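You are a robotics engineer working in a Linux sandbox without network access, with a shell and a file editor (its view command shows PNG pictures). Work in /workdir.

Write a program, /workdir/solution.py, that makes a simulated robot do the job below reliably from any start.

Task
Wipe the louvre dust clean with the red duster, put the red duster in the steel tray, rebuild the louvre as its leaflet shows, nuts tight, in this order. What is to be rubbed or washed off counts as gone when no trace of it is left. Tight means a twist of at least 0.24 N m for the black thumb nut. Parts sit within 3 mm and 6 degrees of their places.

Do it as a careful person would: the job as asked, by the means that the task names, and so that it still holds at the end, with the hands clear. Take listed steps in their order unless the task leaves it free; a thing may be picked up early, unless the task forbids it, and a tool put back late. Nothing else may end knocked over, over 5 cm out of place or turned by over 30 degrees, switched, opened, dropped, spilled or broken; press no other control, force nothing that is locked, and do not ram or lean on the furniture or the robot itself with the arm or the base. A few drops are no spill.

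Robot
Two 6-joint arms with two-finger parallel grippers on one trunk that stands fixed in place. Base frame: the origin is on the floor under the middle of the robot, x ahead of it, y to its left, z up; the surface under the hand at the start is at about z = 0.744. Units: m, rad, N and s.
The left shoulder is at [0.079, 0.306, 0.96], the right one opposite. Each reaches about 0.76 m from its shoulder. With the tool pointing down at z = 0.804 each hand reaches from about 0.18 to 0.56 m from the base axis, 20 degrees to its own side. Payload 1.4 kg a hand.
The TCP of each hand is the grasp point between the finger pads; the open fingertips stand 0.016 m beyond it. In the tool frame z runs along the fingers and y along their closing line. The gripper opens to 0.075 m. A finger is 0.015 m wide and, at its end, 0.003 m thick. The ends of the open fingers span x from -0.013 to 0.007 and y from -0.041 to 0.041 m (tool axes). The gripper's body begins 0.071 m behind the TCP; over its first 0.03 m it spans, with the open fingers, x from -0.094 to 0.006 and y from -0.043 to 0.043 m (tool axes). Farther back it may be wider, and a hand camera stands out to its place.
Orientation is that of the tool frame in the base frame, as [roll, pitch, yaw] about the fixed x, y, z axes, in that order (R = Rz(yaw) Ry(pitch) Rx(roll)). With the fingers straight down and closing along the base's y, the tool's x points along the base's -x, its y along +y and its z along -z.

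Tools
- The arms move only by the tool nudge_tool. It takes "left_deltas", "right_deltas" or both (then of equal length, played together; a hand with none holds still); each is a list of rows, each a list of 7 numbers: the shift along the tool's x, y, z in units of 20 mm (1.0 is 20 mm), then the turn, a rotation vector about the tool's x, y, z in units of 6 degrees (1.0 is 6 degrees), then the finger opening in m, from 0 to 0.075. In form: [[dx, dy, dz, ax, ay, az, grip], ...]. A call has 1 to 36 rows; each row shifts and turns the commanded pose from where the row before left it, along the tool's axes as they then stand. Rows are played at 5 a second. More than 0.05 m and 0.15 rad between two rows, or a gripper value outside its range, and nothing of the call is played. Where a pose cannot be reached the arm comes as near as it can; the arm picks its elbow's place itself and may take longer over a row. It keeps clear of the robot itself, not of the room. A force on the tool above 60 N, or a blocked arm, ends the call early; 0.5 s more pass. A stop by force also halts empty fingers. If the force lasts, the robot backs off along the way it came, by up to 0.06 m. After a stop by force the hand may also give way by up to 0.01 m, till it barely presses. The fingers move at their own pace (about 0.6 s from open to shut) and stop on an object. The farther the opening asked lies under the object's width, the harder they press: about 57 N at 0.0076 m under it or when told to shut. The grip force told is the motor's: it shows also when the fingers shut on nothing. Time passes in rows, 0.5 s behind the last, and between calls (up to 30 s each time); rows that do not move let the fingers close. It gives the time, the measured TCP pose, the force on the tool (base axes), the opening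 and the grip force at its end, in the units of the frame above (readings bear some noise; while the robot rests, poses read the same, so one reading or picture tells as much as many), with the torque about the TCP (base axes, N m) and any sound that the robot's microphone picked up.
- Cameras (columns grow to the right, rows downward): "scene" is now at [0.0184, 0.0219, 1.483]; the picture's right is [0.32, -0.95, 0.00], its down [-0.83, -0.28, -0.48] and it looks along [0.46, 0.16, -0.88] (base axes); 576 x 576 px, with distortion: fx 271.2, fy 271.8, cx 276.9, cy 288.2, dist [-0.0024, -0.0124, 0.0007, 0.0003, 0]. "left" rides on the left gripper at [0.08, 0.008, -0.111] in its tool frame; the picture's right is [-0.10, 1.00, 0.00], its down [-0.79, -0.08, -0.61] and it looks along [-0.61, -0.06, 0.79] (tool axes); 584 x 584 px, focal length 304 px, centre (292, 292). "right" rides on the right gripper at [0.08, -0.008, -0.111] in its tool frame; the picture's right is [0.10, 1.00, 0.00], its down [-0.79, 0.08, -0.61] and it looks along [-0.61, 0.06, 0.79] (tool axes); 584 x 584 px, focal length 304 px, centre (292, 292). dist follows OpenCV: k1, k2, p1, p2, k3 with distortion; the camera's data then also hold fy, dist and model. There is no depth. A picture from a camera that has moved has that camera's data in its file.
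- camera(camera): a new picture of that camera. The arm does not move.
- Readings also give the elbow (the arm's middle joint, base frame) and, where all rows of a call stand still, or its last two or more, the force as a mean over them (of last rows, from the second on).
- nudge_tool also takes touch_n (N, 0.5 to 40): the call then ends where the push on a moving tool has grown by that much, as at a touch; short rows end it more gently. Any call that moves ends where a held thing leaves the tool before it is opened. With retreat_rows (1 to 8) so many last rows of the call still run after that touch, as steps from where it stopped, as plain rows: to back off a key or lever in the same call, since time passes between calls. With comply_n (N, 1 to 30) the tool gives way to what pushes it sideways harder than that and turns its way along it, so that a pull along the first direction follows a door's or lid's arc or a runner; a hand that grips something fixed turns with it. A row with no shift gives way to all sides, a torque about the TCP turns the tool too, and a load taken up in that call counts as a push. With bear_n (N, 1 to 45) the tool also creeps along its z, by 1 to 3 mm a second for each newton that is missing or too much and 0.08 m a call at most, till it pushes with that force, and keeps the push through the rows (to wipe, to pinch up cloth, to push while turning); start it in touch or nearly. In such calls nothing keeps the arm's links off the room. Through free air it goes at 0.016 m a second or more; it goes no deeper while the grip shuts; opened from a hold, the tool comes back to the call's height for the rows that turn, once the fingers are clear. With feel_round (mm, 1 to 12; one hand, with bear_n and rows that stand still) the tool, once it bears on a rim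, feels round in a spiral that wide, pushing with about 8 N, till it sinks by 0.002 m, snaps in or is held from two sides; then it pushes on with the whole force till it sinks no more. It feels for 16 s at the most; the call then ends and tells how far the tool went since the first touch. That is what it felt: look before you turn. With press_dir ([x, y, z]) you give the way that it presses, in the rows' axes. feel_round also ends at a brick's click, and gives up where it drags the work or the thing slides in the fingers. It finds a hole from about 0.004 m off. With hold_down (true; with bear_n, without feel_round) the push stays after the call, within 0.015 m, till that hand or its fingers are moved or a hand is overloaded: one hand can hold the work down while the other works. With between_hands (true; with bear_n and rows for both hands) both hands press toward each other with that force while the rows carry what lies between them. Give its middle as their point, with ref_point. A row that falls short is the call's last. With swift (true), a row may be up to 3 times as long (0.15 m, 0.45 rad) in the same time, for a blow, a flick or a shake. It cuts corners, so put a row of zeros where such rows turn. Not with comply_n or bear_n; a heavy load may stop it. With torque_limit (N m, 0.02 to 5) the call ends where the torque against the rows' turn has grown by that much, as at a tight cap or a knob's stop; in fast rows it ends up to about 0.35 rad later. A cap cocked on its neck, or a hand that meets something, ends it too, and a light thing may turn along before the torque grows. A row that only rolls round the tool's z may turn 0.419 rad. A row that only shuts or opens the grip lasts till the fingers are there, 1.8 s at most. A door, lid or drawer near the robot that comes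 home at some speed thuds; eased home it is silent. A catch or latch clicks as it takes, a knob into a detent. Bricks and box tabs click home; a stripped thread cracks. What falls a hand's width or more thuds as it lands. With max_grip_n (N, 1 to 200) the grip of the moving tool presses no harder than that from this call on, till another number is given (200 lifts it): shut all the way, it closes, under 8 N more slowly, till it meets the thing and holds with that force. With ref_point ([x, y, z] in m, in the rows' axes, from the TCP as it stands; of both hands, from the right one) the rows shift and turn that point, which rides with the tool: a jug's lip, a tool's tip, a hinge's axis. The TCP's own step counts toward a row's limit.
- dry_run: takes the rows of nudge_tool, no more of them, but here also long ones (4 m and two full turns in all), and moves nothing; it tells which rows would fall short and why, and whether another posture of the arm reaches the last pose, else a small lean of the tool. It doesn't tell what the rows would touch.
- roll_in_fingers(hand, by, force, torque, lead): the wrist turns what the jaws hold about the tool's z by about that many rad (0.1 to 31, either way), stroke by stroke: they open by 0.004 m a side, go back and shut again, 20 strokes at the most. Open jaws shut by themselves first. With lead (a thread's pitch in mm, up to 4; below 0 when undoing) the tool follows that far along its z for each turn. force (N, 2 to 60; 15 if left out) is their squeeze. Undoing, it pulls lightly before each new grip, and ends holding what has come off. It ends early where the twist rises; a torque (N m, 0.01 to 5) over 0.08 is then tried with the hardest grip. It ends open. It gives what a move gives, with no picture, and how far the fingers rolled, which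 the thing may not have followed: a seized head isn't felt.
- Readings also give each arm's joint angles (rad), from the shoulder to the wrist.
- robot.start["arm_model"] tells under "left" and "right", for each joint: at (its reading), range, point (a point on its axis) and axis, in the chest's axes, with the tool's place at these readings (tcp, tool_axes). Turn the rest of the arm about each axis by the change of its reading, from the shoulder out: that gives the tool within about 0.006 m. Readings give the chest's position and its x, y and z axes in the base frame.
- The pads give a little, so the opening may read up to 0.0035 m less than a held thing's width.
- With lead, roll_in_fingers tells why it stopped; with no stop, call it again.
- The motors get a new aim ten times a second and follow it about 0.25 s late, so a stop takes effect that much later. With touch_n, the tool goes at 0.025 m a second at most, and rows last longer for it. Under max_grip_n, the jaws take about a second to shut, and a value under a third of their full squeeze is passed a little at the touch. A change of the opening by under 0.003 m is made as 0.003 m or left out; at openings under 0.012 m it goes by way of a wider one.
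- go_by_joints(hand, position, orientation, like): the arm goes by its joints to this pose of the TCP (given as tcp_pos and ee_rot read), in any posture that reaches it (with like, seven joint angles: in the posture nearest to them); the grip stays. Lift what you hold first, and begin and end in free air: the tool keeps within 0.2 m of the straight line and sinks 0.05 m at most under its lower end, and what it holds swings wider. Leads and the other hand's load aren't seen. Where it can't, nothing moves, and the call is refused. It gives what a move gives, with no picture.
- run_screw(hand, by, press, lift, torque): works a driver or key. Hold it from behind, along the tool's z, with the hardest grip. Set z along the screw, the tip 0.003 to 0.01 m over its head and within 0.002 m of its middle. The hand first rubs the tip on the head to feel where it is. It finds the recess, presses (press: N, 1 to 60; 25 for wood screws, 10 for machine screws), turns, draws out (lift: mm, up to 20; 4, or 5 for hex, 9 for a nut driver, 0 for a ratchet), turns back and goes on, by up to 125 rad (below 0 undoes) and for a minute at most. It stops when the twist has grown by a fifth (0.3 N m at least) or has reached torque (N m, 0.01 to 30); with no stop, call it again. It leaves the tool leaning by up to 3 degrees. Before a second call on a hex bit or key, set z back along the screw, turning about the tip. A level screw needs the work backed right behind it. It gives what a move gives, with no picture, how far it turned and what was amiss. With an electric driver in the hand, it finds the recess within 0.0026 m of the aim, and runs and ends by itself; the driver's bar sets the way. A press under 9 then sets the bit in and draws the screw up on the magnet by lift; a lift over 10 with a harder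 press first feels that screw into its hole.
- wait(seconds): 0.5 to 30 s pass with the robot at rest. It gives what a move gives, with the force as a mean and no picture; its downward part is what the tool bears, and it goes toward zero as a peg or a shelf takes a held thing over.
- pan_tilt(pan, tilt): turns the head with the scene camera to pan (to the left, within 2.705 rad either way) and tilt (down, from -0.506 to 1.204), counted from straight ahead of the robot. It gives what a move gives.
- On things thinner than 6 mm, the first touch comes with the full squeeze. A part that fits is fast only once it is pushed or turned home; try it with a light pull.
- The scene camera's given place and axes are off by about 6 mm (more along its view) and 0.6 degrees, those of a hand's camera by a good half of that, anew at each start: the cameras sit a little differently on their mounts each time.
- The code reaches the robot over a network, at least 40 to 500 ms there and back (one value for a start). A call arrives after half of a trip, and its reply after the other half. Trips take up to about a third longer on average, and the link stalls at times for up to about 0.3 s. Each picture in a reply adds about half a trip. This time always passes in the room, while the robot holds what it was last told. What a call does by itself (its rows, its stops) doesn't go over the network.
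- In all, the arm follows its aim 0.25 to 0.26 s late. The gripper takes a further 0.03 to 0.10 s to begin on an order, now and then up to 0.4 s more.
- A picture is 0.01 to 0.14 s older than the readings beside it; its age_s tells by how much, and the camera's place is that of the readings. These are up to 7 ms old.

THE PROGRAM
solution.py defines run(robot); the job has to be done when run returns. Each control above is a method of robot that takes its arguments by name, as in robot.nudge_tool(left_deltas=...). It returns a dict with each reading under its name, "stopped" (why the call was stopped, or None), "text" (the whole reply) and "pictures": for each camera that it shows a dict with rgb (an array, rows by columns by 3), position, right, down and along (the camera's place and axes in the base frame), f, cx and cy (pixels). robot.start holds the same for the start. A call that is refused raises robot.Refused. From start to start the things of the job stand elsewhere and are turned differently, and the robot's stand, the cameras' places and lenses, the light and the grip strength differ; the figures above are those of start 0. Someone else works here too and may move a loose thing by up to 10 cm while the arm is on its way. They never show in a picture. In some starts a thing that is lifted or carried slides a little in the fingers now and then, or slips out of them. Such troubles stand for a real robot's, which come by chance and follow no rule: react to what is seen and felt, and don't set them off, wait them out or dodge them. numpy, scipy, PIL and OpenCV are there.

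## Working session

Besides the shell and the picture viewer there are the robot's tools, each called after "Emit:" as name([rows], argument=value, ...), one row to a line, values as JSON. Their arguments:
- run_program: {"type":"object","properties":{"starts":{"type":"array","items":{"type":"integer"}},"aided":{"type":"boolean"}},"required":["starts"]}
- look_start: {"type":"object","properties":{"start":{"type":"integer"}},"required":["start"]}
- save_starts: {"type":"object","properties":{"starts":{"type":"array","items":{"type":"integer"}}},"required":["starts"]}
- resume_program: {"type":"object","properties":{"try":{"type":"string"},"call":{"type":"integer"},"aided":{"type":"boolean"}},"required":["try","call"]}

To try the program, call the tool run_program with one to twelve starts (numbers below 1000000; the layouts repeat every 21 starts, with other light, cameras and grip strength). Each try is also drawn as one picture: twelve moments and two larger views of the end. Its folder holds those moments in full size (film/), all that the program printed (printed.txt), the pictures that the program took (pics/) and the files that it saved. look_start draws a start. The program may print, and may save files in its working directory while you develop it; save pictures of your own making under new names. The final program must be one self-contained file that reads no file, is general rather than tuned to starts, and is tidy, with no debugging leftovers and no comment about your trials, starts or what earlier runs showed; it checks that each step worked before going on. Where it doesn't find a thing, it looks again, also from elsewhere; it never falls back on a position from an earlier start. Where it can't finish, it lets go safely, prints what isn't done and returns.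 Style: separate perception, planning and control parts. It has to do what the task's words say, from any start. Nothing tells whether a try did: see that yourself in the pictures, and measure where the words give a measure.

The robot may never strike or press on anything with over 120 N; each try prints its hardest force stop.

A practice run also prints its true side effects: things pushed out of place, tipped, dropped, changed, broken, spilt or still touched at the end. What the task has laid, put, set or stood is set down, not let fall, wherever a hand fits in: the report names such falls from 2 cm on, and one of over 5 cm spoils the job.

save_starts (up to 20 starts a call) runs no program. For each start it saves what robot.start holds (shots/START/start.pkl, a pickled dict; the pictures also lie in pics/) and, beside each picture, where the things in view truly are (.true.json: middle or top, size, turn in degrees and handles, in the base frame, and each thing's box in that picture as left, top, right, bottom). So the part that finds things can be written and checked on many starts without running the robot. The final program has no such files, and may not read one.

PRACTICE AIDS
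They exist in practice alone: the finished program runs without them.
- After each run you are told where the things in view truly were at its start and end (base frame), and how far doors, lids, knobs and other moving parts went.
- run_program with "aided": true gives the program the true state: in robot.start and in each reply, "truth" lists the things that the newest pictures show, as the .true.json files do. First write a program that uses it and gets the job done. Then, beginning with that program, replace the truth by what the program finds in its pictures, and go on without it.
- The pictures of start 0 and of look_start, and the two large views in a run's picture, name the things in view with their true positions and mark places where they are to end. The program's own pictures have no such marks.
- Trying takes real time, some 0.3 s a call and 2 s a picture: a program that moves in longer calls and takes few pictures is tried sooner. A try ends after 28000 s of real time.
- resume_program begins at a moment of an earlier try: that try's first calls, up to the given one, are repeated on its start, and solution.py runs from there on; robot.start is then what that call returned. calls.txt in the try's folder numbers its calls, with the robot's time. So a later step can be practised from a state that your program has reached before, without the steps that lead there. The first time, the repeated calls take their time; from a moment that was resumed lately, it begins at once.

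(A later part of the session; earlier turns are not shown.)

Emit:
run_program(starts=[191,192,194,195,196,197,198,199,200,201,202,214])

```text
start 191: the program ran to its end; ended at 1527 s after 723 calls; force stops 0; side effects: none; picture: runs/058_start191/film.png
truly, at the start (base frame, m): red duster middle [0.462, -0.153, 0.757], its own corners [[0.42, -0.145, 0.744], [0.385, -0.18, 0.746], [0.424, -0.19, 0.744], [0.46, -0.218, 0.746]], 24% lying open; louvre dust middle [0.52, 0.177, 0.78], turned -101.0 degrees; steel tray top [0.315, -0.273, 0.747], turned -117.0 degrees; washed vane middle [0.473, 0.514, 0.764], turned -103.0 degrees; washed vane middle [0.467, 0.489, 0.764], turned -103.0 degrees; washed vane middle [0.461, 0.463, 0.764], turned -103.0 degrees; washed vane middle [0.455, 0.438, 0.764], turned -103.0 degrees; washed vane middle [0.449, 0.413, 0.764], turned -103.0 degrees; washed vane middle [0.309, -0.025, 0.764], turned -97.0 degrees; washed vane middle [0.305, -0.051, 0.764], turned -97.0 degrees; washed vane middle [0.302, -0.077, 0.764], turned -97.0 degrees; washed vane middle [0.299, -0.102, 0.764], turned -97.0 degrees; tie bar middle [0.605, 0.143, 0.751], turned -75.0 degrees; trim strip middle [0.52, 0.625, 0.758], turned -11.0 degrees; trim strip middle [0.509, 0.566, 0.758], turned -11.0 degrees; black thumb nut middle [0.594, 0.676, 0.75], turned 3.0 degrees
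truly, at the end (base frame, m): red duster middle [0.322, -0.269, 0.759], its own corners [[0.285, -0.25, 0.748], [0.249, -0.268, 0.755], [0.286, -0.296, 0.748], [0.311, -0.329, 0.748]], 22% lying open; steel tray top [0.315, -0.273, 0.747], turned -117.0 degrees; washed vane middle [0.41, 0.311, 0.766], turned -101.0 degrees; washed vane middle [0.404, 0.284, 0.766], turned -101.0 degrees; washed vane middle [0.4, 0.256, 0.766], turned -101.0 degrees; washed vane middle [0.395, 0.229, 0.766], turned -101.0 degrees; washed vane middle [0.39, 0.201, 0.766], turned -101.0 degrees; washed vane middle [0.384, 0.174, 0.766], turned -101.0 degrees; washed vane middle [0.379, 0.147, 0.766], turned -101.0 degrees; washed vane middle [0.374, 0.119, 0.766], turned -101.0 degrees; washed vane middle [0.369, 0.092, 0.766], turned -101.0 degrees; tie bar middle [0.388, 0.202, 0.78], turned -101.0 degrees; trim strip middle [0.475, 0.184, 0.782], turned -100.0 degrees; trim strip middle [0.303, 0.217, 0.782], turned -101.0 degrees; black thumb nut middle [0.275, 0.072, 0.792], turned -115.0 degrees; black thumb nut middle [0.447, 0.04, 0.792], turned 86.0 degrees
A nut is down and tight at 0.56 N m.
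A nut is down and tight at 0.51 N m.
A nut is down and tight at 0.46 N m.
A nut is down and tight at 0.67 N m.
The job is done.

start 192: the program ran to its end; ended at 1566 s after 817 calls; force stops 0; side effects: none; picture: runs/058_start192/film.png
truly, at the start (base frame, m): red duster middle [0.584, -0.137, 0.752], its own corners [[0.556, -0.088, 0.735], [0.531, -0.122, 0.736], [0.544, -0.148, 0.74], [0.638, -0.158, 0.738]], 32% lying open; louvre dust middle [0.538, 0.184, 0.771], turned -100.0 degrees; steel tray top [0.366, -0.254, 0.738], turned -96.0 degrees; washed vane middle [0.454, 0.519, 0.755], turned -99.0 degrees; washed vane middle [0.45, 0.493, 0.755], turned -99.0 degrees; washed vane middle [0.446, 0.467, 0.755], turned -99.0 degrees; washed vane middle [0.442, 0.442, 0.755], turned -99.0 degrees; washed vane middle [0.438, 0.416, 0.755], turned -99.0 degrees; washed vane middle [0.334, -0.007, 0.755], turned -96.0 degrees; washed vane middle [0.331, -0.033, 0.755], turned -96.0 degrees; washed vane middle [0.329, -0.059, 0.755], turned -96.0 degrees; washed vane middle [0.326, -0.085, 0.755], turned -96.0 degrees; tie bar middle [0.591, 0.113, 0.742], turned -108.0 degrees; trim strip middle [0.529, 0.632, 0.749], turned -18.0 degrees; trim strip middle [0.511, 0.575, 0.749], turned -18.0 degrees; black thumb nut middle [0.639, 0.458, 0.741], turned -106.0 degrees
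truly, at the end (base frame, m): red duster middle [0.377, -0.265, 0.755], its own corners [[0.357, -0.196, 0.751], [0.361, -0.235, 0.739], [0.364, -0.249, 0.739], [0.441, -0.316, 0.744]], 28% lying open; steel tray top [0.366, -0.254, 0.738], turned -96.0 degrees; washed vane middle [0.424, 0.29, 0.757], turned -100.0 degrees; washed vane middle [0.429, 0.317, 0.757], turned -100.0 degrees; washed vane middle [0.419, 0.263, 0.757], turned -100.0 degrees; washed vane middle [0.414, 0.235, 0.757], turned -100.0 degrees; washed vane middle [0.409, 0.207, 0.757], turned -100.0 degrees; washed vane middle [0.404, 0.18, 0.757], turned -100.0 degrees; washed vane middle [0.398, 0.153, 0.757], turned -100.0 degrees; washed vane middle [0.393, 0.125, 0.757], turned -100.0 degrees; washed vane middle [0.388, 0.098, 0.757], turned -100.0 degrees; tie bar middle [0.407, 0.209, 0.771], turned -100.0 degrees; trim strip middle [0.322, 0.223, 0.773], turned -101.0 degrees; trim strip middle [0.494, 0.191, 0.773], turned -100.0 degrees; black thumb nut middle [0.467, 0.046, 0.783], turned -165.0 degrees; black thumb nut middle [0.295, 0.078, 0.783], turned -43.0 degrees
A nut is down and tight at 0.51 N m.
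A nut is down and tight at 0.63 N m.
A nut is down and tight at 0.54 N m.
A nut is down and tight at 0.47 N m.
The job is done.

start 194: the program ran to its end; ended at 1562 s after 801 calls; force stops 0; side effects: none; picture: runs/058_start194/film.png
truly, at the start (base frame, m): red duster middle [0.548, 0.13, 0.76], its own corners [[0.467, 0.152, 0.758], [0.519, 0.087, 0.748], [0.565, 0.037, 0.758], [0.633, 0.162, 0.751]], 43% lying open; louvre dust middle [0.443, 0.412, 0.784], turned -76.0 degrees; washed vane middle [0.236, 0.689, 0.768], turned -77.0 degrees; washed vane middle [0.242, 0.663, 0.768], turned -77.0 degrees; washed vane middle [0.248, 0.638, 0.768], turned -77.0 degrees; washed vane middle [0.253, 0.613, 0.768], turned -77.0 degrees; washed vane middle [0.259, 0.587, 0.768], turned -77.0 degrees; washed vane middle [0.363, 0.174, 0.768], turned -68.0 degrees; washed vane middle [0.372, 0.15, 0.768], turned -68.0 degrees; washed vane middle [0.382, 0.126, 0.768], turned -68.0 degrees; washed vane middle [0.392, 0.102, 0.768], turned -68.0 degrees; tie bar middle [0.581, 0.385, 0.755], turned -78.0 degrees; trim strip middle [0.246, 0.857, 0.762], turned 0.0 degrees; trim strip middle [0.246, 0.797, 0.762], turned 0.0 degrees; black thumb nut middle [0.406, 0.701, 0.753], turned -48.0 degrees; black thumb nut middle [0.308, 0.406, 0.753], turned -13.0 degrees
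truly, at the end (base frame, m): red duster middle [0.416, -0.033, 0.767], its own corners [[0.431, 0.034, 0.771], [0.373, -0.003, 0.752], [0.429, -0.079, 0.759], [0.492, -0.016, 0.755]], 32% lying open; steel tray top [0.415, -0.033, 0.751], turned -86.0 degrees; washed vane middle [0.288, 0.489, 0.77], turned -76.0 degrees; washed vane middle [0.295, 0.461, 0.77], turned -76.0 degrees; washed vane middle [0.301, 0.434, 0.77], turned -76.0 degrees; washed vane middle [0.308, 0.407, 0.77], turned -76.0 degrees; washed vane middle [0.315, 0.38, 0.77], turned -76.0 degrees; washed vane middle [0.321, 0.353, 0.77], turned -76.0 degrees; washed vane middle [0.328, 0.326, 0.77], turned -76.0 degrees; washed vane middle [0.334, 0.298, 0.77], turned -76.0 degrees; washed vane middle [0.34, 0.271, 0.77], turned -76.0 degrees; tie bar middle [0.314, 0.378, 0.784], turned 104.0 degrees; trim strip middle [0.229, 0.36, 0.786], turned -76.0 degrees; trim strip middle [0.399, 0.4, 0.786], turned 103.0 degrees; black thumb nut middle [0.264, 0.215, 0.795], turned -135.0 degrees; black thumb nut middle [0.363, 0.545, 0.795], turned 0.0 degrees
A nut is down and tight at 0.59 N m.
A nut is down and tight at 0.54 N m.
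A nut is down and tight at 0.53 N m.
A nut is down and tight at 0.57 N m.
The job is done.

start 195: the program ran to its end; ended at 898 s after 524 calls; force stops 0; side effects: none; picture: runs/058_start195/film.png
truly, at the start (base frame, m): red duster middle [0.532, -0.454, 0.756], its own corners [[0.594, -0.426, 0.737], [0.457, -0.475, 0.737], [0.511, -0.527, 0.738], [0.527, -0.385, 0.74]], 28% lying open; louvre dust middle [0.54, -0.12, 0.773], turned -97.0 degrees; steel tray top [0.346, -0.575, 0.74], turned -109.0 degrees; washed vane middle [0.419, 0.227, 0.757], turned -93.0 degrees; washed vane middle [0.418, 0.201, 0.757], turned -93.0 degrees; washed vane middle [0.417, 0.175, 0.757], turned -93.0 degrees; washed vane middle [0.415, 0.149, 0.757], turned -93.0 degrees; washed vane middle [0.414, 0.123, 0.757], turned -93.0 degrees; washed vane middle [0.337, -0.334, 0.757], turned -94.0 degrees; washed vane middle [0.336, -0.36, 0.757], turned -94.0 degrees; washed vane middle [0.334, -0.386, 0.757], turned -94.0 degrees; washed vane middle [0.332, -0.412, 0.757], turned -94.0 degrees; tie bar middle [0.598, -0.135, 0.744], turned -103.0 degrees; trim strip middle [0.6, 0.343, 0.751], turned -6.0 degrees; trim strip middle [0.593, 0.283, 0.751], turned -6.0 degrees; black thumb nut middle [0.388, -0.04, 0.743], turned 30.0 degrees
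truly, at the end (base frame, m): red duster middle [0.352, -0.576, 0.757], its own corners [[0.414, -0.588, 0.744], [0.28, -0.516, 0.741], [0.298, -0.576, 0.742], [0.378, -0.527, 0.744]], 23% lying open; steel tray top [0.346, -0.575, 0.74], turned -109.0 degrees; washed vane middle [0.423, 0.007, 0.759], turned -97.0 degrees; washed vane middle [0.419, -0.021, 0.759], turned -97.0 degrees; washed vane middle [0.416, -0.048, 0.759], turned -97.0 degrees; washed vane middle [0.411, -0.076, 0.759], turned -97.0 degrees; washed vane middle [0.408, -0.104, 0.759], turned -97.0 degrees; washed vane middle [0.405, -0.131, 0.759], turned -97.0 degrees; washed vane middle [0.402, -0.159, 0.759], turned -97.0 degrees; washed vane middle [0.398, -0.187, 0.759], turned -97.0 degrees; washed vane middle [0.395, -0.215, 0.759], turned -97.0 degrees; tie bar middle [0.368, -0.098, 0.78], turned -97.0 degrees; trim strip middle [0.6, 0.343, 0.751], turned -6.0 degrees; trim strip middle [0.593, 0.283, 0.751], turned -6.0 degrees; black thumb nut middle [0.477, -0.493, 0.743], turned -31.0 degrees; black thumb nut middle [0.668, -0.102, 0.743], turned 77.0 degrees
Not done: fitting the tie bar, as the tie bar does not go into its seat.
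Not begun: bringing the nuts within reach, fitting trim strip 1, fitting trim strip 2, fitting and tightening nut 1, fitting and tightening nut 2, fitting and tightening nut 3, fitting and tightening nut 4.

start 196: the program ran to its end; ended at 1670 s after 836 calls; force stops 0; side effects: none; picture: runs/058_start196/film.png
truly, at the start (base frame, m): red duster middle [0.56, -0.194, 0.756], its own corners [[0.51, -0.157, 0.739], [0.542, -0.217, 0.738], [0.604, -0.255, 0.738], [0.603, -0.162, 0.745]], 30% lying open; louvre dust middle [0.465, 0.074, 0.774], turned -77.0 degrees; steel tray top [0.492, -0.428, 0.741], turned -88.0 degrees; washed vane middle [0.221, 0.337, 0.758], turned -74.0 degrees; washed vane middle [0.228, 0.312, 0.758], turned -74.0 degrees; washed vane middle [0.235, 0.287, 0.758], turned -74.0 degrees; washed vane middle [0.242, 0.262, 0.758], turned -74.0 degrees; washed vane middle [0.25, 0.237, 0.758], turned -74.0 degrees; washed vane middle [0.377, -0.178, 0.758], turned -64.0 degrees; washed vane middle [0.388, -0.202, 0.758], turned -64.0 degrees; washed vane middle [0.399, -0.225, 0.758], turned -64.0 degrees; washed vane middle [0.411, -0.248, 0.758], turned -64.0 degrees; tie bar middle [0.577, 0.134, 0.745], turned 96.0 degrees; trim strip middle [0.286, 0.515, 0.752], turned 11.0 degrees; trim strip middle [0.298, 0.456, 0.752], turned 11.0 degrees; black thumb nut middle [0.405, 0.39, 0.744], turned 20.0 degrees
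truly, at the end (base frame, m): red duster middle [0.489, -0.423, 0.758], its own corners [[0.447, -0.398, 0.742], [0.466, -0.431, 0.742], [0.508, -0.469, 0.742], [0.503, -0.373, 0.748]], 24% lying open; steel tray top [0.492, -0.428, 0.741], turned -88.0 degrees; washed vane middle [0.31, 0.152, 0.76], turned -77.0 degrees; washed vane middle [0.316, 0.125, 0.76], turned -77.0 degrees; washed vane middle [0.322, 0.097, 0.76], turned -77.0 degrees; washed vane middle [0.328, 0.07, 0.76], turned -77.0 degrees; washed vane middle [0.337, 0.043, 0.76], turned -77.0 degrees; washed vane middle [0.342, 0.016, 0.76], turned -77.0 degrees; washed vane middle [0.348, -0.011, 0.76], turned -77.0 degrees; washed vane middle [0.356, -0.039, 0.76], turned -77.0 degrees; washed vane middle [0.362, -0.065, 0.76], turned -77.0 degrees; tie bar middle [0.335, 0.044, 0.774], turned 103.0 degrees; trim strip middle [0.421, 0.063, 0.776], turned -77.0 degrees; trim strip middle [0.251, 0.022, 0.776], turned -77.0 degrees; black thumb nut middle [0.455, -0.081, 0.786], turned -33.0 degrees; black thumb nut middle [0.387, 0.207, 0.786], turned -70.0 degrees
A nut is down and tight at 0.54 N m.
A nut is down and tight at 0.46 N m.
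A nut is down and tight at 0.47 N m.
A nut is down and tight at 0.62 N m.
The job is done.

start 197: the program ran to its end; ended at 1723 s after 807 calls; force stops 0; side effects: none; picture: runs/058_start197/film.png
truly, at the start (base frame, m): red duster middle [0.556, -0.166, 0.751], its own corners [[0.514, -0.14, 0.735], [0.482, -0.171, 0.734], [0.519, -0.19, 0.736], [0.608, -0.193, 0.738]], 33% lying open; louvre dust middle [0.54, 0.153, 0.77], turned -103.0 degrees; steel tray top [0.268, -0.258, 0.738], turned -85.0 degrees; washed vane middle [0.473, 0.499, 0.755], turned -105.0 degrees; washed vane middle [0.466, 0.474, 0.755], turned -105.0 degrees; washed vane middle [0.459, 0.449, 0.755], turned -105.0 degrees; washed vane middle [0.452, 0.424, 0.755], turned -105.0 degrees; washed vane middle [0.445, 0.399, 0.755], turned -105.0 degrees; washed vane middle [0.327, -0.034, 0.755], turned -99.0 degrees; washed vane middle [0.323, -0.06, 0.755], turned -99.0 degrees; washed vane middle [0.319, -0.085, 0.755], turned -99.0 degrees; washed vane middle [0.315, -0.111, 0.755], turned -99.0 degrees; tie bar middle [0.634, 0.099, 0.742], turned 62.0 degrees; trim strip middle [0.586, 0.602, 0.749], turned -9.0 degrees; trim strip middle [0.577, 0.543, 0.749], turned -9.0 degrees; black thumb nut middle [0.375, 0.163, 0.74], turned -3.0 degrees
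truly, at the end (base frame, m): red duster middle [0.286, -0.275, 0.753], its own corners [[0.28, -0.252, 0.739], [0.25, -0.27, 0.74], [0.294, -0.269, 0.739], [0.348, -0.284, 0.741]], 21% lying open; steel tray top [0.268, -0.258, 0.738], turned -85.0 degrees; washed vane middle [0.43, 0.265, 0.757], turned -103.0 degrees; washed vane middle [0.436, 0.292, 0.757], turned -103.0 degrees; washed vane middle [0.424, 0.238, 0.757], turned -103.0 degrees; washed vane middle [0.417, 0.211, 0.757], turned -103.0 degrees; washed vane middle [0.411, 0.183, 0.757], turned -103.0 degrees; washed vane middle [0.405, 0.156, 0.757], turned -103.0 degrees; washed vane middle [0.397, 0.129, 0.757], turned -103.0 degrees; washed vane middle [0.392, 0.102, 0.757], turned -103.0 degrees; washed vane middle [0.385, 0.075, 0.757], turned -103.0 degrees; tie bar middle [0.41, 0.184, 0.771], turned 77.0 degrees; trim strip middle [0.324, 0.203, 0.773], turned -103.0 degrees; trim strip middle [0.495, 0.165, 0.773], turned -103.0 degrees; black thumb nut middle [0.461, 0.02, 0.782], turned -44.0 degrees; black thumb nut middle [0.291, 0.059, 0.782], turned -97.0 degrees
A nut is down and tight at 0.65 N m.
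A nut is down and tight at 0.52 N m.
A nut is down and tight at 0.55 N m.
A nut is down and tight at 0.51 N m.
The job is done.

start 198: the program ran to its end; ended at 1495 s after 791 calls; force stops 0; side effects: none; picture: runs/058_start198/film.png
truly, at the start (base frame, m): red duster middle [0.606, 0.012, 0.757], its own corners [[0.584, 0.103, 0.739], [0.574, -0.017, 0.739], [0.664, -0.043, 0.74], [0.635, 0.027, 0.739]], 31% lying open; louvre dust middle [0.462, 0.335, 0.775], turned -84.0 degrees; steel tray top [0.361, -0.128, 0.742], turned -76.0 degrees; washed vane middle [0.256, 0.634, 0.759], turned -94.0 degrees; washed vane middle [0.255, 0.608, 0.759], turned -94.0 degrees; washed vane middle [0.253, 0.582, 0.759], turned -94.0 degrees; washed vane middle [0.251, 0.556, 0.759], turned -94.0 degrees; washed vane middle [0.249, 0.53, 0.759], turned -94.0 degrees; washed vane middle [0.317, 0.079, 0.759], turned -85.0 degrees; washed vane middle [0.319, 0.053, 0.759], turned -85.0 degrees; washed vane middle [0.321, 0.027, 0.759], turned -85.0 degrees; washed vane middle [0.323, 0.001, 0.759], turned -85.0 degrees; tie bar middle [0.563, 0.328, 0.746], turned -102.0 degrees; trim strip middle [0.361, 0.817, 0.753], turned -3.0 degrees; trim strip middle [0.358, 0.758, 0.753], turned -3.0 degrees; black thumb nut middle [0.359, 0.221, 0.745], turned 28.0 degrees
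truly, at the end (base frame, m): red duster middle [0.343, -0.146, 0.76], its own corners [[0.431, -0.109, 0.743], [0.33, -0.133, 0.746], [0.338, -0.157, 0.743], [0.353, -0.136, 0.743]], 24% lying open; steel tray top [0.36, -0.127, 0.742], turned -76.0 degrees; washed vane middle [0.318, 0.433, 0.761], turned -84.0 degrees; washed vane middle [0.321, 0.405, 0.761], turned -84.0 degrees; washed vane middle [0.324, 0.377, 0.761], turned -84.0 degrees; washed vane middle [0.327, 0.349, 0.761], turned -84.0 degrees; washed vane middle [0.33, 0.321, 0.761], turned -84.0 degrees; washed vane middle [0.333, 0.293, 0.761], turned -84.0 degrees; washed vane middle [0.336, 0.265, 0.761], turned -84.0 degrees; washed vane middle [0.338, 0.238, 0.761], turned -84.0 degrees; washed vane middle [0.342, 0.21, 0.761], turned -84.0 degrees; tie bar middle [0.329, 0.322, 0.775], turned 96.0 degrees; trim strip middle [0.243, 0.311, 0.777], turned 96.0 degrees; trim strip middle [0.417, 0.331, 0.777], turned 96.0 degrees; black thumb nut middle [0.401, 0.477, 0.787], turned 13.0 degrees; black thumb nut middle [0.432, 0.183, 0.787], turned -163.0 degrees
A nut is down and tight at 0.52 N m.
A nut is down and tight at 0.46 N m.
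A nut is down and tight at 0.47 N m.
A nut is down and tight at 0.56 N m.
The job is done.

start 199: the program ran to its end; ended at 2108 s after 829 calls; force stops 0; side effects: none; picture: runs/058_start199/film.png
truly, at the start (base frame, m): red duster middle [0.515, -0.155, 0.756], its own corners [[0.454, -0.097, 0.754], [0.47, -0.179, 0.744], [0.487, -0.244, 0.754], [0.605, -0.165, 0.747]], 43% lying open; louvre dust middle [0.554, 0.144, 0.779], turned -104.0 degrees; steel tray top [0.344, -0.277, 0.747], turned -90.0 degrees; washed vane middle [0.455, 0.492, 0.764], turned -99.0 degrees; washed vane middle [0.452, 0.467, 0.764], turned -99.0 degrees; washed vane middle [0.448, 0.441, 0.764], turned -99.0 degrees; washed vane middle [0.444, 0.415, 0.764], turned -99.0 degrees; washed vane middle [0.44, 0.39, 0.764], turned -99.0 degrees; washed vane middle [0.364, -0.058, 0.764], turned -102.0 degrees; washed vane middle [0.359, -0.083, 0.764], turned -102.0 degrees; washed vane middle [0.353, -0.109, 0.764], turned -102.0 degrees; washed vane middle [0.348, -0.134, 0.764], turned -102.0 degrees; tie bar middle [0.657, 0.202, 0.751], turned -103.0 degrees; trim strip middle [0.59, 0.633, 0.758], turned -11.0 degrees; trim strip middle [0.579, 0.574, 0.758], turned -11.0 degrees; black thumb nut middle [0.443, 0.192, 0.749], turned 83.0 degrees
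truly, at the end (base frame, m): red duster middle [0.354, -0.279, 0.762], its own corners [[0.307, -0.217, 0.755], [0.303, -0.249, 0.749], [0.328, -0.27, 0.747], [0.425, -0.282, 0.751]], 26% lying open; steel tray top [0.344, -0.277, 0.747], turned -90.0 degrees; washed vane middle [0.451, 0.284, 0.766], turned -104.0 degrees; washed vane middle [0.445, 0.257, 0.766], turned -104.0 degrees; washed vane middle [0.439, 0.23, 0.766], turned -104.0 degrees; washed vane middle [0.431, 0.203, 0.766], turned -104.0 degrees; washed vane middle [0.425, 0.176, 0.766], turned -104.0 degrees; washed vane middle [0.418, 0.149, 0.766], turned -104.0 degrees; washed vane middle [0.411, 0.122, 0.766], turned -104.0 degrees; washed vane middle [0.405, 0.095, 0.766], turned -104.0 degrees; washed vane middle [0.399, 0.067, 0.766], turned -104.0 degrees; tie bar middle [0.424, 0.176, 0.78], turned 76.0 degrees; trim strip middle [0.339, 0.196, 0.782], turned -104.0 degrees; trim strip middle [0.51, 0.154, 0.782], turned -104.0 degrees; black thumb nut middle [0.474, 0.011, 0.791], turned 59.0 degrees; black thumb nut middle [0.304, 0.054, 0.791], turned -31.0 degrees
A nut is down and tight at 0.52 N m.
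A nut is down and tight at 0.57 N m.
A nut is down and tight at 0.47 N m.
A nut is down and tight at 0.49 N m.
The job is done.

start 200: the program ran to its end; ended at 1541 s after 789 calls; force stops 0; side effects: none; picture: runs/058_start200/film.png
truly, at the start (base frame, m): red duster middle [0.577, -0.028, 0.764], its own corners [[0.589, 0.031, 0.754], [0.53, 0.031, 0.746], [0.564, -0.08, 0.747], [0.64, 0.017, 0.749]], 27% lying open; louvre dust middle [0.521, 0.237, 0.782], turned -95.0 degrees; steel tray top [0.318, -0.22, 0.749], turned -91.0 degrees; washed vane middle [0.406, 0.577, 0.766], turned -93.0 degrees; washed vane middle [0.405, 0.551, 0.766], turned -93.0 degrees; washed vane middle [0.404, 0.525, 0.766], turned -93.0 degrees; washed vane middle [0.402, 0.499, 0.766], turned -93.0 degrees; washed vane middle [0.401, 0.473, 0.766], turned -93.0 degrees; washed vane middle [0.322, 0.018, 0.766], turned -93.0 degrees; washed vane middle [0.321, -0.008, 0.766], turned -93.0 degrees; washed vane middle [0.32, -0.034, 0.766], turned -93.0 degrees; washed vane middle [0.318, -0.059, 0.766], turned -93.0 degrees; tie bar middle [0.656, 0.35, 0.753], turned 81.0 degrees; trim strip middle [0.474, 0.682, 0.76], turned -5.0 degrees; trim strip middle [0.469, 0.622, 0.76], turned -5.0 degrees; black thumb nut middle [0.379, 0.261, 0.752], turned 121.0 degrees
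truly, at the end (base frame, m): red duster middle [0.309, -0.22, 0.763], its own corners [[0.339, -0.203, 0.765], [0.301, -0.193, 0.75], [0.359, -0.195, 0.75], [0.344, -0.211, 0.754]], 24% lying open; steel tray top [0.318, -0.22, 0.749], turned -91.0 degrees; washed vane middle [0.397, 0.36, 0.768], turned -95.0 degrees; washed vane middle [0.396, 0.332, 0.768], turned -95.0 degrees; washed vane middle [0.394, 0.304, 0.768], turned -95.0 degrees; washed vane middle [0.391, 0.276, 0.768], turned -95.0 degrees; washed vane middle [0.389, 0.248, 0.768], turned -95.0 degrees; washed vane middle [0.387, 0.22, 0.768], turned -95.0 degrees; washed vane middle [0.384, 0.192, 0.768], turned -95.0 degrees; washed vane middle [0.382, 0.165, 0.768], turned -95.0 degrees; washed vane middle [0.379, 0.137, 0.768], turned -95.0 degrees; tie bar middle [0.387, 0.249, 0.782], turned -95.0 degrees; trim strip middle [0.476, 0.24, 0.784], turned -95.0 degrees; trim strip middle [0.301, 0.256, 0.784], turned -95.0 degrees; black thumb nut middle [0.487, 0.388, 0.794], turned 131.0 degrees; black thumb nut middle [0.463, 0.093, 0.794], turned 29.0 degrees
A nut is down and tight at 0.54 N m.
A nut is down and tight at 0.68 N m.
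A nut is down and tight at 0.67 N m.
A nut is down and tight at 0.65 N m.
The job is done.

start 201: the program ran to its end; ended at 1737 s after 870 calls; force stops 0; side effects: none; picture: runs/058_start201/film.png
truly, at the start (base frame, m): red duster middle [0.709, -0.143, 0.751], its own corners [[0.623, -0.098, 0.769], [0.692, -0.176, 0.74], [0.661, -0.212, 0.736], [0.731, -0.139, 0.736]], 27% lying open; louvre dust middle [0.599, 0.078, 0.772], turned -79.0 degrees; steel tray top [0.547, -0.408, 0.739], turned -88.0 degrees; washed vane middle [0.419, 0.366, 0.756], turned -91.0 degrees; washed vane middle [0.419, 0.34, 0.756], turned -91.0 degrees; washed vane middle [0.419, 0.314, 0.756], turned -91.0 degrees; washed vane middle [0.418, 0.288, 0.756], turned -91.0 degrees; washed vane middle [0.418, 0.262, 0.756], turned -91.0 degrees; washed vane middle [0.474, -0.19, 0.756], turned -73.0 degrees; washed vane middle [0.482, -0.215, 0.756], turned -73.0 degrees; washed vane middle [0.489, -0.24, 0.756], turned -73.0 degrees; washed vane middle [0.496, -0.265, 0.756], turned -73.0 degrees; tie bar middle [0.681, 0.174, 0.743], turned 116.0 degrees; trim strip middle [0.434, 0.521, 0.75], turned 9.0 degrees; trim strip middle [0.444, 0.462, 0.75], turned 9.0 degrees; black thumb nut middle [0.472, 0.02, 0.741], turned 100.0 degrees
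truly, at the end (base frame, m): red duster middle [0.556, -0.407, 0.75], its own corners [[0.498, -0.356, 0.74], [0.52, -0.417, 0.757], [0.483, -0.395, 0.74], [0.532, -0.338, 0.769]], 29% lying open; steel tray top [0.547, -0.408, 0.739], turned -88.0 degrees; washed vane middle [0.447, 0.162, 0.758], turned -79.0 degrees; washed vane middle [0.453, 0.135, 0.758], turned -79.0 degrees; washed vane middle [0.458, 0.108, 0.758], turned -79.0 degrees; washed vane middle [0.463, 0.08, 0.758], turned -79.0 degrees; washed vane middle [0.468, 0.052, 0.758], turned -79.0 degrees; washed vane middle [0.473, 0.025, 0.758], turned -79.0 degrees; washed vane middle [0.478, -0.002, 0.758], turned -79.0 degrees; washed vane middle [0.484, -0.03, 0.758], turned -79.0 degrees; washed vane middle [0.49, -0.057, 0.758], turned -79.0 degrees; tie bar middle [0.468, 0.054, 0.772], turned 101.0 degrees; trim strip middle [0.384, 0.035, 0.774], turned -79.0 degrees; trim strip middle [0.555, 0.069, 0.774], turned -79.0 degrees; black thumb nut middle [0.353, 0.18, 0.783], turned 95.0 degrees; black thumb nut middle [0.583, -0.076, 0.783], turned -76.0 degrees
A nut is down and tight at 0.68 N m.
A nut is down and tight at 0.46 N m.
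A nut is down and tight at 0.52 N m.
A nut is down and tight at 0.67 N m.
The job is done.

start 202: the program ran to its end; ended at 1927 s after 840 calls; force stops 0; side effects: none; picture: runs/058_start202/film.png
truly, at the start (base frame, m): red duster middle [0.49, -0.432, 0.762], its own corners [[0.479, -0.394, 0.741], [0.42, -0.403, 0.746], [0.492, -0.489, 0.746], [0.521, -0.402, 0.748]], 22% lying open; louvre dust middle [0.479, -0.126, 0.777], turned -99.0 degrees; washed vane middle [0.343, 0.228, 0.761], turned -96.0 degrees; washed vane middle [0.34, 0.202, 0.761], turned -96.0 degrees; washed vane middle [0.337, 0.176, 0.761], turned -96.0 degrees; washed vane middle [0.334, 0.151, 0.761], turned -96.0 degrees; washed vane middle [0.331, 0.125, 0.761], turned -96.0 degrees; washed vane middle [0.26, -0.325, 0.761], turned -101.0 degrees; washed vane middle [0.255, -0.35, 0.761], turned -101.0 degrees; washed vane middle [0.251, -0.376, 0.761], turned -101.0 degrees; washed vane middle [0.246, -0.401, 0.761], turned -101.0 degrees; tie bar middle [0.561, -0.162, 0.749], turned -99.0 degrees; trim strip middle [0.456, 0.33, 0.756], turned -5.0 degrees; trim strip middle [0.451, 0.27, 0.756], turned -5.0 degrees; black thumb nut middle [0.537, 0.423, 0.747], turned -156.0 degrees; black thumb nut middle [0.554, 0.126, 0.747], turned 164.0 degrees
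truly, at the end (base frame, m): red duster middle [0.293, -0.558, 0.763], its own corners [[0.281, -0.523, 0.745], [0.275, -0.502, 0.745], [0.289, -0.621, 0.753], [0.314, -0.535, 0.749]], 19% lying open; steel tray top [0.308, -0.564, 0.745], turned -80.0 degrees; washed vane middle [0.365, 0.005, 0.764], turned -99.0 degrees; washed vane middle [0.361, -0.023, 0.764], turned -99.0 degrees; washed vane middle [0.356, -0.051, 0.764], turned -99.0 degrees; washed vane middle [0.352, -0.078, 0.764], turned -99.0 degrees; washed vane middle [0.349, -0.106, 0.764], turned -99.0 degrees; washed vane middle [0.345, -0.134, 0.763], turned -99.0 degrees; washed vane middle [0.34, -0.161, 0.763], turned -99.0 degrees; washed vane middle [0.336, -0.189, 0.763], turned -99.0 degrees; washed vane middle [0.332, -0.217, 0.764], turned -99.0 degrees; tie bar middle [0.348, -0.105, 0.778], turned -98.0 degrees; trim strip middle [0.435, -0.118, 0.78], turned -99.0 degrees; trim strip middle [0.262, -0.094, 0.78], turned -99.0 degrees; black thumb nut middle [0.284, 0.054, 0.789], turned 167.0 degrees; black thumb nut middle [0.457, 0.027, 0.789], turned 152.0 degrees
A nut is down and tight at 0.46 N m.
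A nut is down and tight at 0.57 N m.
A nut is down and tight at 0.51 N m.
A nut is down and tight at 0.49 N m.
The job is done.

start 214: the program ran to its end; ended at 1966 s after 910 calls; force stops 0; side effects: none; picture: runs/058_start214/film.png
truly, at the start (base frame, m): red duster middle [0.557, -0.413, 0.752], its own corners [[0.574, -0.342, 0.751], [0.588, -0.407, 0.742], [0.666, -0.46, 0.744], [0.535, -0.357, 0.752]], 34% lying open; louvre dust middle [0.581, -0.15, 0.778], turned -101.0 degrees; steel tray top [0.362, -0.579, 0.745], turned -88.0 degrees; washed vane middle [0.489, 0.202, 0.762], turned -101.0 degrees; washed vane middle [0.484, 0.176, 0.762], turned -101.0 degrees; washed vane middle [0.479, 0.151, 0.762], turned -101.0 degrees; washed vane middle [0.474, 0.125, 0.762], turned -101.0 degrees; washed vane middle [0.469, 0.1, 0.762], turned -101.0 degrees; washed vane middle [0.361, -0.34, 0.762], turned -107.0 degrees; washed vane middle [0.354, -0.365, 0.762], turned -107.0 degrees; washed vane middle [0.347, -0.39, 0.762], turned -107.0 degrees; washed vane middle [0.339, -0.415, 0.762], turned -107.0 degrees; tie bar middle [0.644, -0.225, 0.749], turned -87.0 degrees; trim strip middle [0.61, 0.288, 0.756], turned -11.0 degrees; trim strip middle [0.598, 0.23, 0.756], turned -11.0 degrees; black thumb nut middle [0.379, 0.069, 0.748], turned 94.0 degrees
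truly, at the end (base frame, m): red duster middle [0.363, -0.573, 0.758], its own corners [[0.418, -0.549, 0.746], [0.389, -0.588, 0.746], [0.427, -0.618, 0.746], [0.375, -0.531, 0.755]], 26% lying open; steel tray top [0.362, -0.579, 0.745], turned -88.0 degrees; washed vane middle [0.471, -0.014, 0.764], turned -101.0 degrees; washed vane middle [0.466, -0.042, 0.764], turned -101.0 degrees; washed vane middle [0.461, -0.069, 0.764], turned -101.0 degrees; washed vane middle [0.455, -0.097, 0.764], turned -101.0 degrees; washed vane middle [0.452, -0.125, 0.764], turned -101.0 degrees; washed vane middle [0.446, -0.152, 0.764], turned -101.0 degrees; washed vane middle [0.441, -0.179, 0.764], turned -101.0 degrees; washed vane middle [0.436, -0.207, 0.764], turned -101.0 degrees; washed vane middle [0.43, -0.235, 0.764], turned -101.0 degrees; tie bar middle [0.45, -0.125, 0.778], turned -101.0 degrees; trim strip middle [0.537, -0.142, 0.78], turned -101.0 degrees; trim strip middle [0.366, -0.108, 0.78], turned -101.0 degrees; black thumb nut middle [0.565, 0.004, 0.79], turned 124.0 degrees; black thumb nut middle [0.336, -0.253, 0.79], turned 49.0 degrees
A nut is down and tight at 0.61 N m.
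A nut is down and tight at 0.46 N m.
A nut is down and tight at 0.47 N m.
A nut is down and tight at 0.47 N m.
The job is done.
```

```bash
cd /workdir && cp solution.py keep/solution_058.py && cp -r runs/058_start195 keep/ && ls runs/058_start195/pics/*.png | xargs -n1 basename | tr '\n' ' ' | tail -c 900; echo; sed -n 1,"$(grep -n 'class NutSetter' src/85_handling.py | cut -d: -f1)"p src/85_handling.py
```

```text
 071_scene.png 073_right.png 077_right.png 088_right.png 096_right.png 099_right.png 110_right.png 118_right.png 120_right.png 122_right.png 126_left.png 128_left.png 131_left.png 133_left.png 135_left.png 138_left.png 148_left.png 160_left.png 164_left.png 167_left.png 177_left.png 190_left.png 193_left.png 197_left.png 206_left.png 216_left.png 219_left.png 223_left.png 232_left.png 249_left.png 252_left.png 255_left.png 265_left.png 278_left.png 281_left.png 285_right.png 295_right.png 304_right.png 308_right.png 311_right.png 320_right.png 337_right.png 340_right.png 344_right.png 353_right.png 362_right.png 366_right.png 369_right.png 378_right.png 388_right.png 391_right.png 394_right.png 403_right.png 420_right.png 440_right.png 447_right.png 457_right.png 472_right.png 490_right.png 497_right.png 506_right.png 522_right.png 537_right.png 545_right.png 554_right.png 570_right.png 


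# ======================================================================================================
# Control: taking parts up and fitting them
# ======================================================================================================


class Seat:
    """How a kind of part goes into its place, and where an end of it may stay (aside, up) if it does not.

    Lengths are in mm, and heights count from where the part ends.
    """

    def __init__(self, part, tones, misfits, clear, entry, proud, rest=0, play=0.8, bias=0, leads_with=0, pitch=0, shown_at=0, slack=(4, 6)):
        self.part, self.tones, self.pitch = part, tones, pitch * DEG
        self.misfits = [np.array([0, aside, up]) * MM for aside, up in misfits]
        self.clear, self.entry, self.rest, self.play, self.bias, self.shown_at = np.array([clear, entry, rest, play, bias, shown_at]) * MM
        self.proud, self.slack = proud * MM, np.array([9, *slack]) * MM
        self.key = pose([leads_with * MM, 0, -part.size[2]])

    def shift_to_show(self, eye):
        """How far along to hold the part so that a camera at this point in the part's axes sees its end stand out."""
        return self.shown_at + 0.7 * np.clip(eye[0] + self.part.size[0] / 2, 0, 0.06) * (self.part is VANE)

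    def holds(self, goal, place):
        """Whether a part that is seen at this place is down in the seat."""
        ends = ends_of(self.part, inv(goal) @ place)
        misses = ends[ends[:, 0].argsort()] - ends_of(self.part, pose())
        level = misses[:, 2].max() < self.proud and place[2, 2] > 0.95
        return bool(level and np.abs(misses[:, 1]).max() < 0.004 and (np.abs(misses.mean(0)) < self.slack).all())


SEATS = {seat.part: seat for seat in (
    Seat(VANE, ["light", "yellow"], [(0, 26)], clear=26, entry=22, proud=6.5, play=1.1, bias=1.4, shown_at=15),
    Seat(BAR, ["dark", "bluish"], [(0, 8), (5, 8), (-5, 8)], clear=8, entry=8, proud=4.5, play=1.2, shown_at=-14, slack=(1.4, 3.1)),
    Seat(STRIP, ["bluish", "dark"], [(0, 20), (20, 0), (-20, 0)], clear=20, entry=18.5, proud=5, leads_with=-148.5, pitch=-4),
    Seat(NUT, ["dark"], [(0, 4)], clear=14, entry=14, proud=2.6, rest=6, bias=0.8))}


class Fitter:
    """Takes rigid parts up, sets them down and works them into their seats."""

    SAG = 0.012
    BEFORE_GRASP = [(-25, 0, 60), (-25, 0, 80), (-10, 0, 60), (0, 0, 60), (0, 0, 80), (0, 0, 100)]
    AFTER_RELEASE = np.array([(ahead, aside, up) for aside in (100, 70, 40) for up in (60, 90) for ahead in (-15, 10, -45)])

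    def __init__(self, workplace):
        self.workplace, self.room = workplace, workplace.room
        self.grasp = self.in_hand = None
        self.misgrasps = self.misfits = 0

    @property
    def holding(self):
        if self.grasp is None or self.grasp.arm.grip > 0:
            return False
        width, height = self.grasp.thing.part.size[1:]
        return 0.45 * width < self.grasp.arm.opening < 1.35 * width + height * abs(self.grasp.hold[2, 1])

    def is_bound_for(self, goal):
        return norm(place_of(self.grasp.goal) - place_of(goal)) < 0.001

    def is_held_back(self):
        """Whether the hand was stopped by a nut that has caught its thread."""
        if not (self.holding and self.grasp.thing.part is NUT and self.grasp.arm.stopped):
            return False
        return norm(place_of(self.grasp.arm.tool @ self.in_hand) - place_of(self.grasp.goal)) < 0.015

    def look_closely(self, plan):
        """The thing that a plan is for, as the hand's camera sees it from just above."""
        self.workplace.use(plan.arm)
        self.workplace.travel(plan.arm, lookout(self.room, plan.arm.calibration, plan.tool, self.BEFORE_GRASP), grip=Hand.OPEN)
        return self.workplace.seen_again(plan.thing, plan.arm)

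    def plan(self, things, goals):
        """A grasp for one of the goals; else one for a stopover; else a drag. Also tells whether it is the first."""
        part, arms = things[0].part, self.workplace.arms
        direct = plan = best_grasp(self.room, arms, things, goals)
        places = stopovers(self.room, arms, part, goals, direct.cost - AWKWARD / 2) if direct.cost > AWKWARD else []
        if places:
            plan = min(direct, best_grasp(self.room, arms, things, places, rough=True), key=lambda grasp: grasp.cost)
        if np.isinf(plan.cost) and part is NUT:
            plan = best_drag(self.room, arms, things, lambda nut: best_grasp(self.room, arms, [nut], goals + places).cost < 4)
        if np.isinf(plan.cost):
            for thing in things:
                self.workplace.refute(thing)
            raise Trouble(f"no hand can get at the {part.name}")
        return plan, plan is direct

    def take(self, things, goals):
        """Picks up the handiest of these things in such a way that it can go to one of the goals."""
        viewed = []
        for _ in range(12):
            plan, direct = self.plan(things, goals)
            alike = [arm is plan.arm and norm(untwist(inv(tool) @ plan.tool) * np.repeat([0.03, 1], 3)) < 0.03 for arm, tool in viewed]
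            if not any(alike[-1:]):
                viewed.append((plan.arm, plan.tool))
                planned_for, plan.thing = plan.thing.place, self.look_closely(plan)
                things = [plan.thing]
                if not any(alike) or np.abs(ends_of(plan.thing.part, plan.thing.place) - ends_of(plan.thing.part, planned_for)).max() > 0.012:
                    continue
            if direct:
                return self.pick(plan)
            if isinstance(plan, Drag):
                plan.arm.drag(plan.tool, plan.way)
                plan.thing.place = shifted(plan.thing.place, 0.8 * plan.way)
            else:
                self.pick(plan)
                self.set_down()
            viewed = []
        raise Trouble(f"the {things[0].part.name} does not come to hand")

    def pick(self, grasp):
        arm, thing, tool = grasp.arm, grasp.thing, raised(grasp.tool, -0.002 * min(self.misgrasps, 2))
        above = raised(tool, grasp.grip.depth + 0.01)
        arm.glide(raised(tool, HOVER - 0.01), grasp.grip.opening, step=0.01)
        arm.glide(above, step=0.008)
        arm.settle(above, 0.0015)
        for _ in range(2):
            arm.press(tool)
            if abs(arm.miss(tool)[5]) < 0.002:
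                break
        arm.set_fingers(0, grasp.grip.force)
        if thing.part is NUT and abs(arm.opening - NUT.size[2]) < 0.003:
            self.tip_over(grasp)
            raise Trouble("the nut stood on its rim")
        self.grasp, self.room.held, self.misfits = grasp, thing, 0
        self.misgrasps = 0 if self.holding else self.misgrasps + 1
        self.in_hand = grasp.grip.between_pads(inv(arm.tool) @ thing.place @ grasp.turn, arm.opening)
        if self.holding:
            self.room.bare_stands += [(thing.part, box) for box in thing.stand]
            thing.stand = []
            clear = lifted(self.room, arm.calibration, tool, self.load())
            if norm((place_of(clear) - place_of(tool))[:2]) > 0.001:
                arm.glide(raised(tool, 0.035), step=0.008)
            arm.glide(clear, step=0.008)
        if not self.holding:
            raise Trouble(f"the fingers did not get the {thing.part.name}")

    def tip_over(self, grasp):
        """Pushes a nut that stands on its rim between the fingers over to the freer side."""
        arm, tool = grasp.arm, raised(grasp.tool, 0.016)
        ends = shifted(tool, np.outer([-0.03, 0.03], tool[:3, 1]))
        arm.set_fingers(grasp.grip.opening)
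        arm.glide(tool)
        arm.press(ends[self.room.clearance(ends, grasp.grip.opening, [grasp.thing], table=False).argmax()], step=0.008)
        self.room.lose(grasp.thing)

    def load(self):
        """Points of the part in tool axes, as it is held and as it may sag."""
        skin = self.grasp.thing.part.skin()
        return apply(self.in_hand, np.vstack([skin, skin - self.SAG * UP]))

    def carry(self, height):
        """Brings the part over its goal and looks how it sits in the fingers. Tells whether it is seen there."""
        arm, part, tool = self.grasp.arm, self.grasp.thing.part, self.grasp.goal @ inv(self.in_hand)
        seat = SEATS[part]
        tool = shifted(tool, seat.shift_to_show(place_of(inv(self.in_hand) @ arm.calibration.mount)) * self.grasp.goal[:3, 0])
        self.workplace.travel(arm, within_reach(arm.calibration, raised(tool, max(height + 0.02, 0.055))), self.load())
        for lift in (0, 0.008):
            arm.glide(raised(tool, height + lift), step=0.008)
            picture = self.workplace.picture(arm)
            if not self.holding:
                raise Trouble(f"the {part.name} has slipped out of the fingers")
            place = held_place(picture, part, arm.tool @ self.in_hand, arm.tool @ pose(Grip.PAD), seat.tones)
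            if place is not None:
                self.in_hand = inv(arm.tool) @ place
                return True
        return False

    def set_down(self):
        """Lowers the part onto a flat place."""
        self.carry(0.025)
        for _ in range(3):
            self.grasp.arm.glide(raised(self.grasp.goal @ inv(self.in_hand), 0.025))
            self.grasp.arm.press(raised(self.grasp.goal @ inv(self.in_hand), self.grasp.overhang - 0.002))
            if self.release():
                return
        raise Trouble(f"the {self.grasp.thing.part.name} does not come off the fingers")

    def put_back(self):
        """Sets the part down where it was taken from, to be looked for anew."""
        thing = self.grasp.thing
        self.grasp.goal = thing.place @ self.grasp.turn
        self.set_down()
        self.room.lose(thing)

    def put_aside(self):
        """Sets the part down at a stopover that this grasp reaches, or else where it was taken from."""
        arm, thing = self.grasp.arm, self.grasp.thing
        places = [place @ turn for place in stopovers(self.room, self.workplace.arms, thing.part, [self.grasp.goal]) for turn in self.grasp.grip.turns]
        places = np.array([thing.place @ self.grasp.turn] + places)
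        costs = hand_costs(self.room, arm.calibration, raised(places @ inv(self.in_hand), self.grasp.overhang + 0.005), arm.opening + 0.008, [thing])
        self.grasp.goal = places[np.argmin(np.r_[10, costs[1:]])]
        self.set_down()

    def rake(self, nut, is_handy, goal):
        """Draws a far nut nearer with a trim strip, and puts the strip down on the way to its goal."""
        strokes = rake_strokes(self.room, nut, is_handy)
        if not strokes:
            self.workplace.refute(nut)
            raise Trouble("a nut cannot be drawn within reach")
        self.take(self.room.all_of(STRIP), [place for place, _ in strokes])
        _, way = min(strokes, key=lambda stroke: norm(place_of(stroke[0]) - place_of(self.grasp.goal)))
        start, self.grasp.goal = self.grasp.goal, shifted(self.grasp.goal, way)
        self.carry(0.04)
        self.grasp.arm.glide(raised(start @ inv(self.in_hand), 0.03), step=0.012)
        self.grasp.arm.drag(raised(start @ inv(self.in_hand), -0.003), way)
        self.room.things.remove(nut)
        self.grasp.goal = goal
        self.put_aside()

    def insert(self):
        """Works the part into its seat. Tells whether it has gone in far enough to be let go."""
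        arm, seat = self.grasp.arm, SEATS[self.grasp.thing.part]
        key, hold = self.grasp.goal @ seat.key, inv(self.in_hand @ seat.key)
        entering, point = key @ pose([seat.bias, 0, 0], rot_about(1, seat.pitch)) @ hold, place_of(inv(hold))
        self.misfits += 1
        if seat.part is BAR:
            return BarLayer(arm, self.grasp.goal, self.in_hand).lay_in()
        arm.poise(raised(entering, seat.clear + 0.004), point, seat.play)
        if seat.part is NUT:
            return NutSetter(arm, entering, point).set_on() and self.holding
        if not self.work_in(entering, point, seat):
            return False
        if seat.part is STRIP:
            return self.swing_onto_far_stud(key, hold)
        home = raised(entering, -0.003)
        arm.press(home)
        if arm.miss(home)[5] > 0.006:
            arm.play(arm.led(shifted(home, np.c_[np.tile(circle(0.003, count=6), (2, 1)), np.zeros(12)])))
            arm.press(home)
        return self.holding and arm.miss(entering)[5] < seat.clear - 0.001

    def work_in(self, tool, point, seat):
        """Presses the part past the height at which it enters its seat; where it stays on top, it feels round ever wider."""
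        arm = self.grasp.arm
        for reach in (0, 0.004, 0.007):
            if reach:
                arm.comb(raised(tool, arm.miss(tool)[5] + 0.001), point, reach)
            arm.press(shifted(tool, np.r_[bool(reach) * arm.miss(tool)[3:5], seat.entry - 0.01]))
            miss = (apply(arm.tool, [point]) - apply(tool, [point]))[0]
            if miss[2] < seat.entry - 0.0048:
                return norm(miss[:2]) < 0.009 and miss[2] > -0.003
        return self.is_caught(tool, point)

    def is_caught(self, tool, point):
        """Whether the seat keeps a point of the part from moving sideways. A part that has slid in the fingers is in sooner."""
        arm, places = self.grasp.arm, []
        tool, aside = raised(tool, arm.miss(tool)[5] + 0.001), 0.008 * self.grasp.goal[:3, 1]
        for side in (1, -1, 0):
            arm.press(shifted(tool, side * aside), step=0.004)
            places.append(apply(arm.tool, [point])[0])
        return norm(places[0] - places[1]) < 0.007

    def swing_onto_far_stud(self, key, hold):
        """With the strip on its near stud, lowers its far end while swinging it. Tells whether it then lies straight."""
        arm, phases = self.grasp.arm, np.arange(1, 17) / 16
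        for angle, pitch in ((1.2, -4), (1.5, -1), (2.0, 2)):
            turns = rot_about(2, angle * DEG * np.sin(2 * np.pi * phases)) @ rot_about(1, (pitch + 3 * phases) * DEG)
            arm.play(arm.led(key @ pose(0.0045 * UP, turns) @ hold) + arm.strain(place_of(inv(hold)), 2.5 * key[:3, 0]))
        arm.play([arm.q])
        fit = Fit(self.workplace.picture(arm), STRIP, self.grasp.goal, spread((0.5, 2.5, 1.2), (1, 1, 2)), key, tones=SEATS[STRIP].tones)
        return fit.share > 0.45 and abs(fit.motion[2]) < 1.8 * DEG

    def release(self):
        """Lets go and lifts the hand. Tells whether the part stayed; a nut that clings to a finger is gripped again."""
        arm, thing = self.grasp.arm, self.grasp.thing
        arm.let_go(thing.part.size[1] + 0.009)
        arm.glide(raised(arm.tool, 0.04), step=0.008)
        if thing.part is NUT:
            arm.set_fingers(0, NutDriver.RUNNING_GRIP)
        if self.holding:
            return False
        thing.place, thing.astray = self.grasp.goal, not (thing.part is NUT and on_table(self.grasp.goal))
        self.grasp = self.room.held = None
        return True

    def sits_right(self, arm, tool, part, goal, rest=0.0):
        """Tells whether a part is down in its seat. Looks from both sides of a tool pose, and in doubt from farther off."""
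        seat, seated, pictures = SEATS[part], raised(goal, rest), []
        self.workplace.use(arm)
        for side in (1, -1):
            view = lookout(self.room, arm.calibration, tool, self.AFTER_RELEASE * [1, side, 1], steeply=True)
            self.workplace.travel(arm, view, grip=Hand.OPEN)
            pictures.append(self.workplace.picture(arm))
        self.room.things = [thing for thing in self.room.things if not (thing.part is part and SEARCHES[part].overlap(goal, thing.place))]
        screens = [thing.box() for thing in self.room.things if thing.fitted]
        seen = seated_place(pictures, part, seated, seat.misfits, seat.tones, screens)
        if seen is None or (part is not VANE and not seat.holds(seated, seen)):
            farther = self.workplace.look_about(arm, part, goal)
            opinions = self.workplace.hunt(pictures + farther, part, goal), seen, seated_place(farther, part, seated, seat.misfits, seat.tones, screens)
            seen = next((place for place in opinions if place is not None), None)
        if seen is None:
            return False
        fitted = seat.holds(seated, seen)
        self.room.things.append(Thing(part, goal if fitted else seen, fitted, not fitted))
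        return fitted


class BarLayer:
    """Lays the tie bar in. One lower corner leads: it has room in the near pocket, and is slid to that pocket's walls.

    A stance tells how far the corner is from the end wall, the side wall and the floor (mm), how the bar is rolled
    and pitched about it (degrees), and how hard it pushes toward the end wall, the side wall and the floor (N).
    """

    STANCES = np.array([(4.5, 4, 13, 12, 3, 0, 0, 0),
                        (4.5, 4, 6, 12, 3, 0, 0, 3),
                        (4.5, 0, 5, 12, 3, 0, 4, 5),
                        (0, 0, 4, 12, 3, 5, 2, 6),
                        (0, 0, 0, 0, 3, 2, 2, 5),
                        (0, 0, 0, 0, 0.5, 4, 0, 4),
                        (-2, 0, 0, 0, 0.5, 5, 0, 2)])

    def __init__(self, arm, goal, in_hand):
        self.arm, self.side = arm, np.sign(place_of(inv(goal) @ arm.calibration.root)[1])
        corner = pose(BAR.size * [-0.5, 0.5 * self.side, -1])
        self.pocket, self.corner = goal @ corner, in_hand @ corner

    def tools(self, stances):
        turns = rot_about(1, -stances[..., 4] * DEG) @ rot_about(0, -self.side * stances[..., 3] * DEG)
        return self.pocket @ pose(stances[..., :3] * [1, -self.side, 1] * MM, turns) @ inv(self.corner)

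    def move(self, start, end):
        stances = np.linspace(start, end, 5)[1:]
        forces = stances[:, 5:] * [-1, self.side, -1] @ self.pocket[:3, :3].T
        self.arm.play(self.arm.led(self.tools(stances)) + self.arm.strain(place_of(self.corner), forces))

    def lay_in(self):
        """Tells whether the near end went in. If so, the loosened fingers swing the bar so that its far end finds its pocket."""
        arm = self.arm
        arm.poise(self.tools(self.STANCES[0]), place_of(self.corner), SEATS[BAR].play)
        for start, end in zip(self.STANCES, self.STANCES[1:]):
            self.move(start, end)
        along, aside, up = place_of(inv(self.pocket) @ arm.tool @ self.corner) * [1, -self.side, 1] / MM
        if up > 6:
            return False
        arm.let_go(BAR.size[1] + 0.003)
        swings = [(along - 0.5 * i, aside + swing, up - 1, 0, 0.5, 0, 0, 0) for i, swing in enumerate((0, 9, 0, -5, -10, 0))]
        for start, end in zip(swings, swings[1:]):
            self.move(start, end)
        return True


class NutSetter:
```

```bash
cd /workdir && python dev/build.py log.py job.py "STEPS=lambda s:s[:14]"
```

```text
(no output)
```

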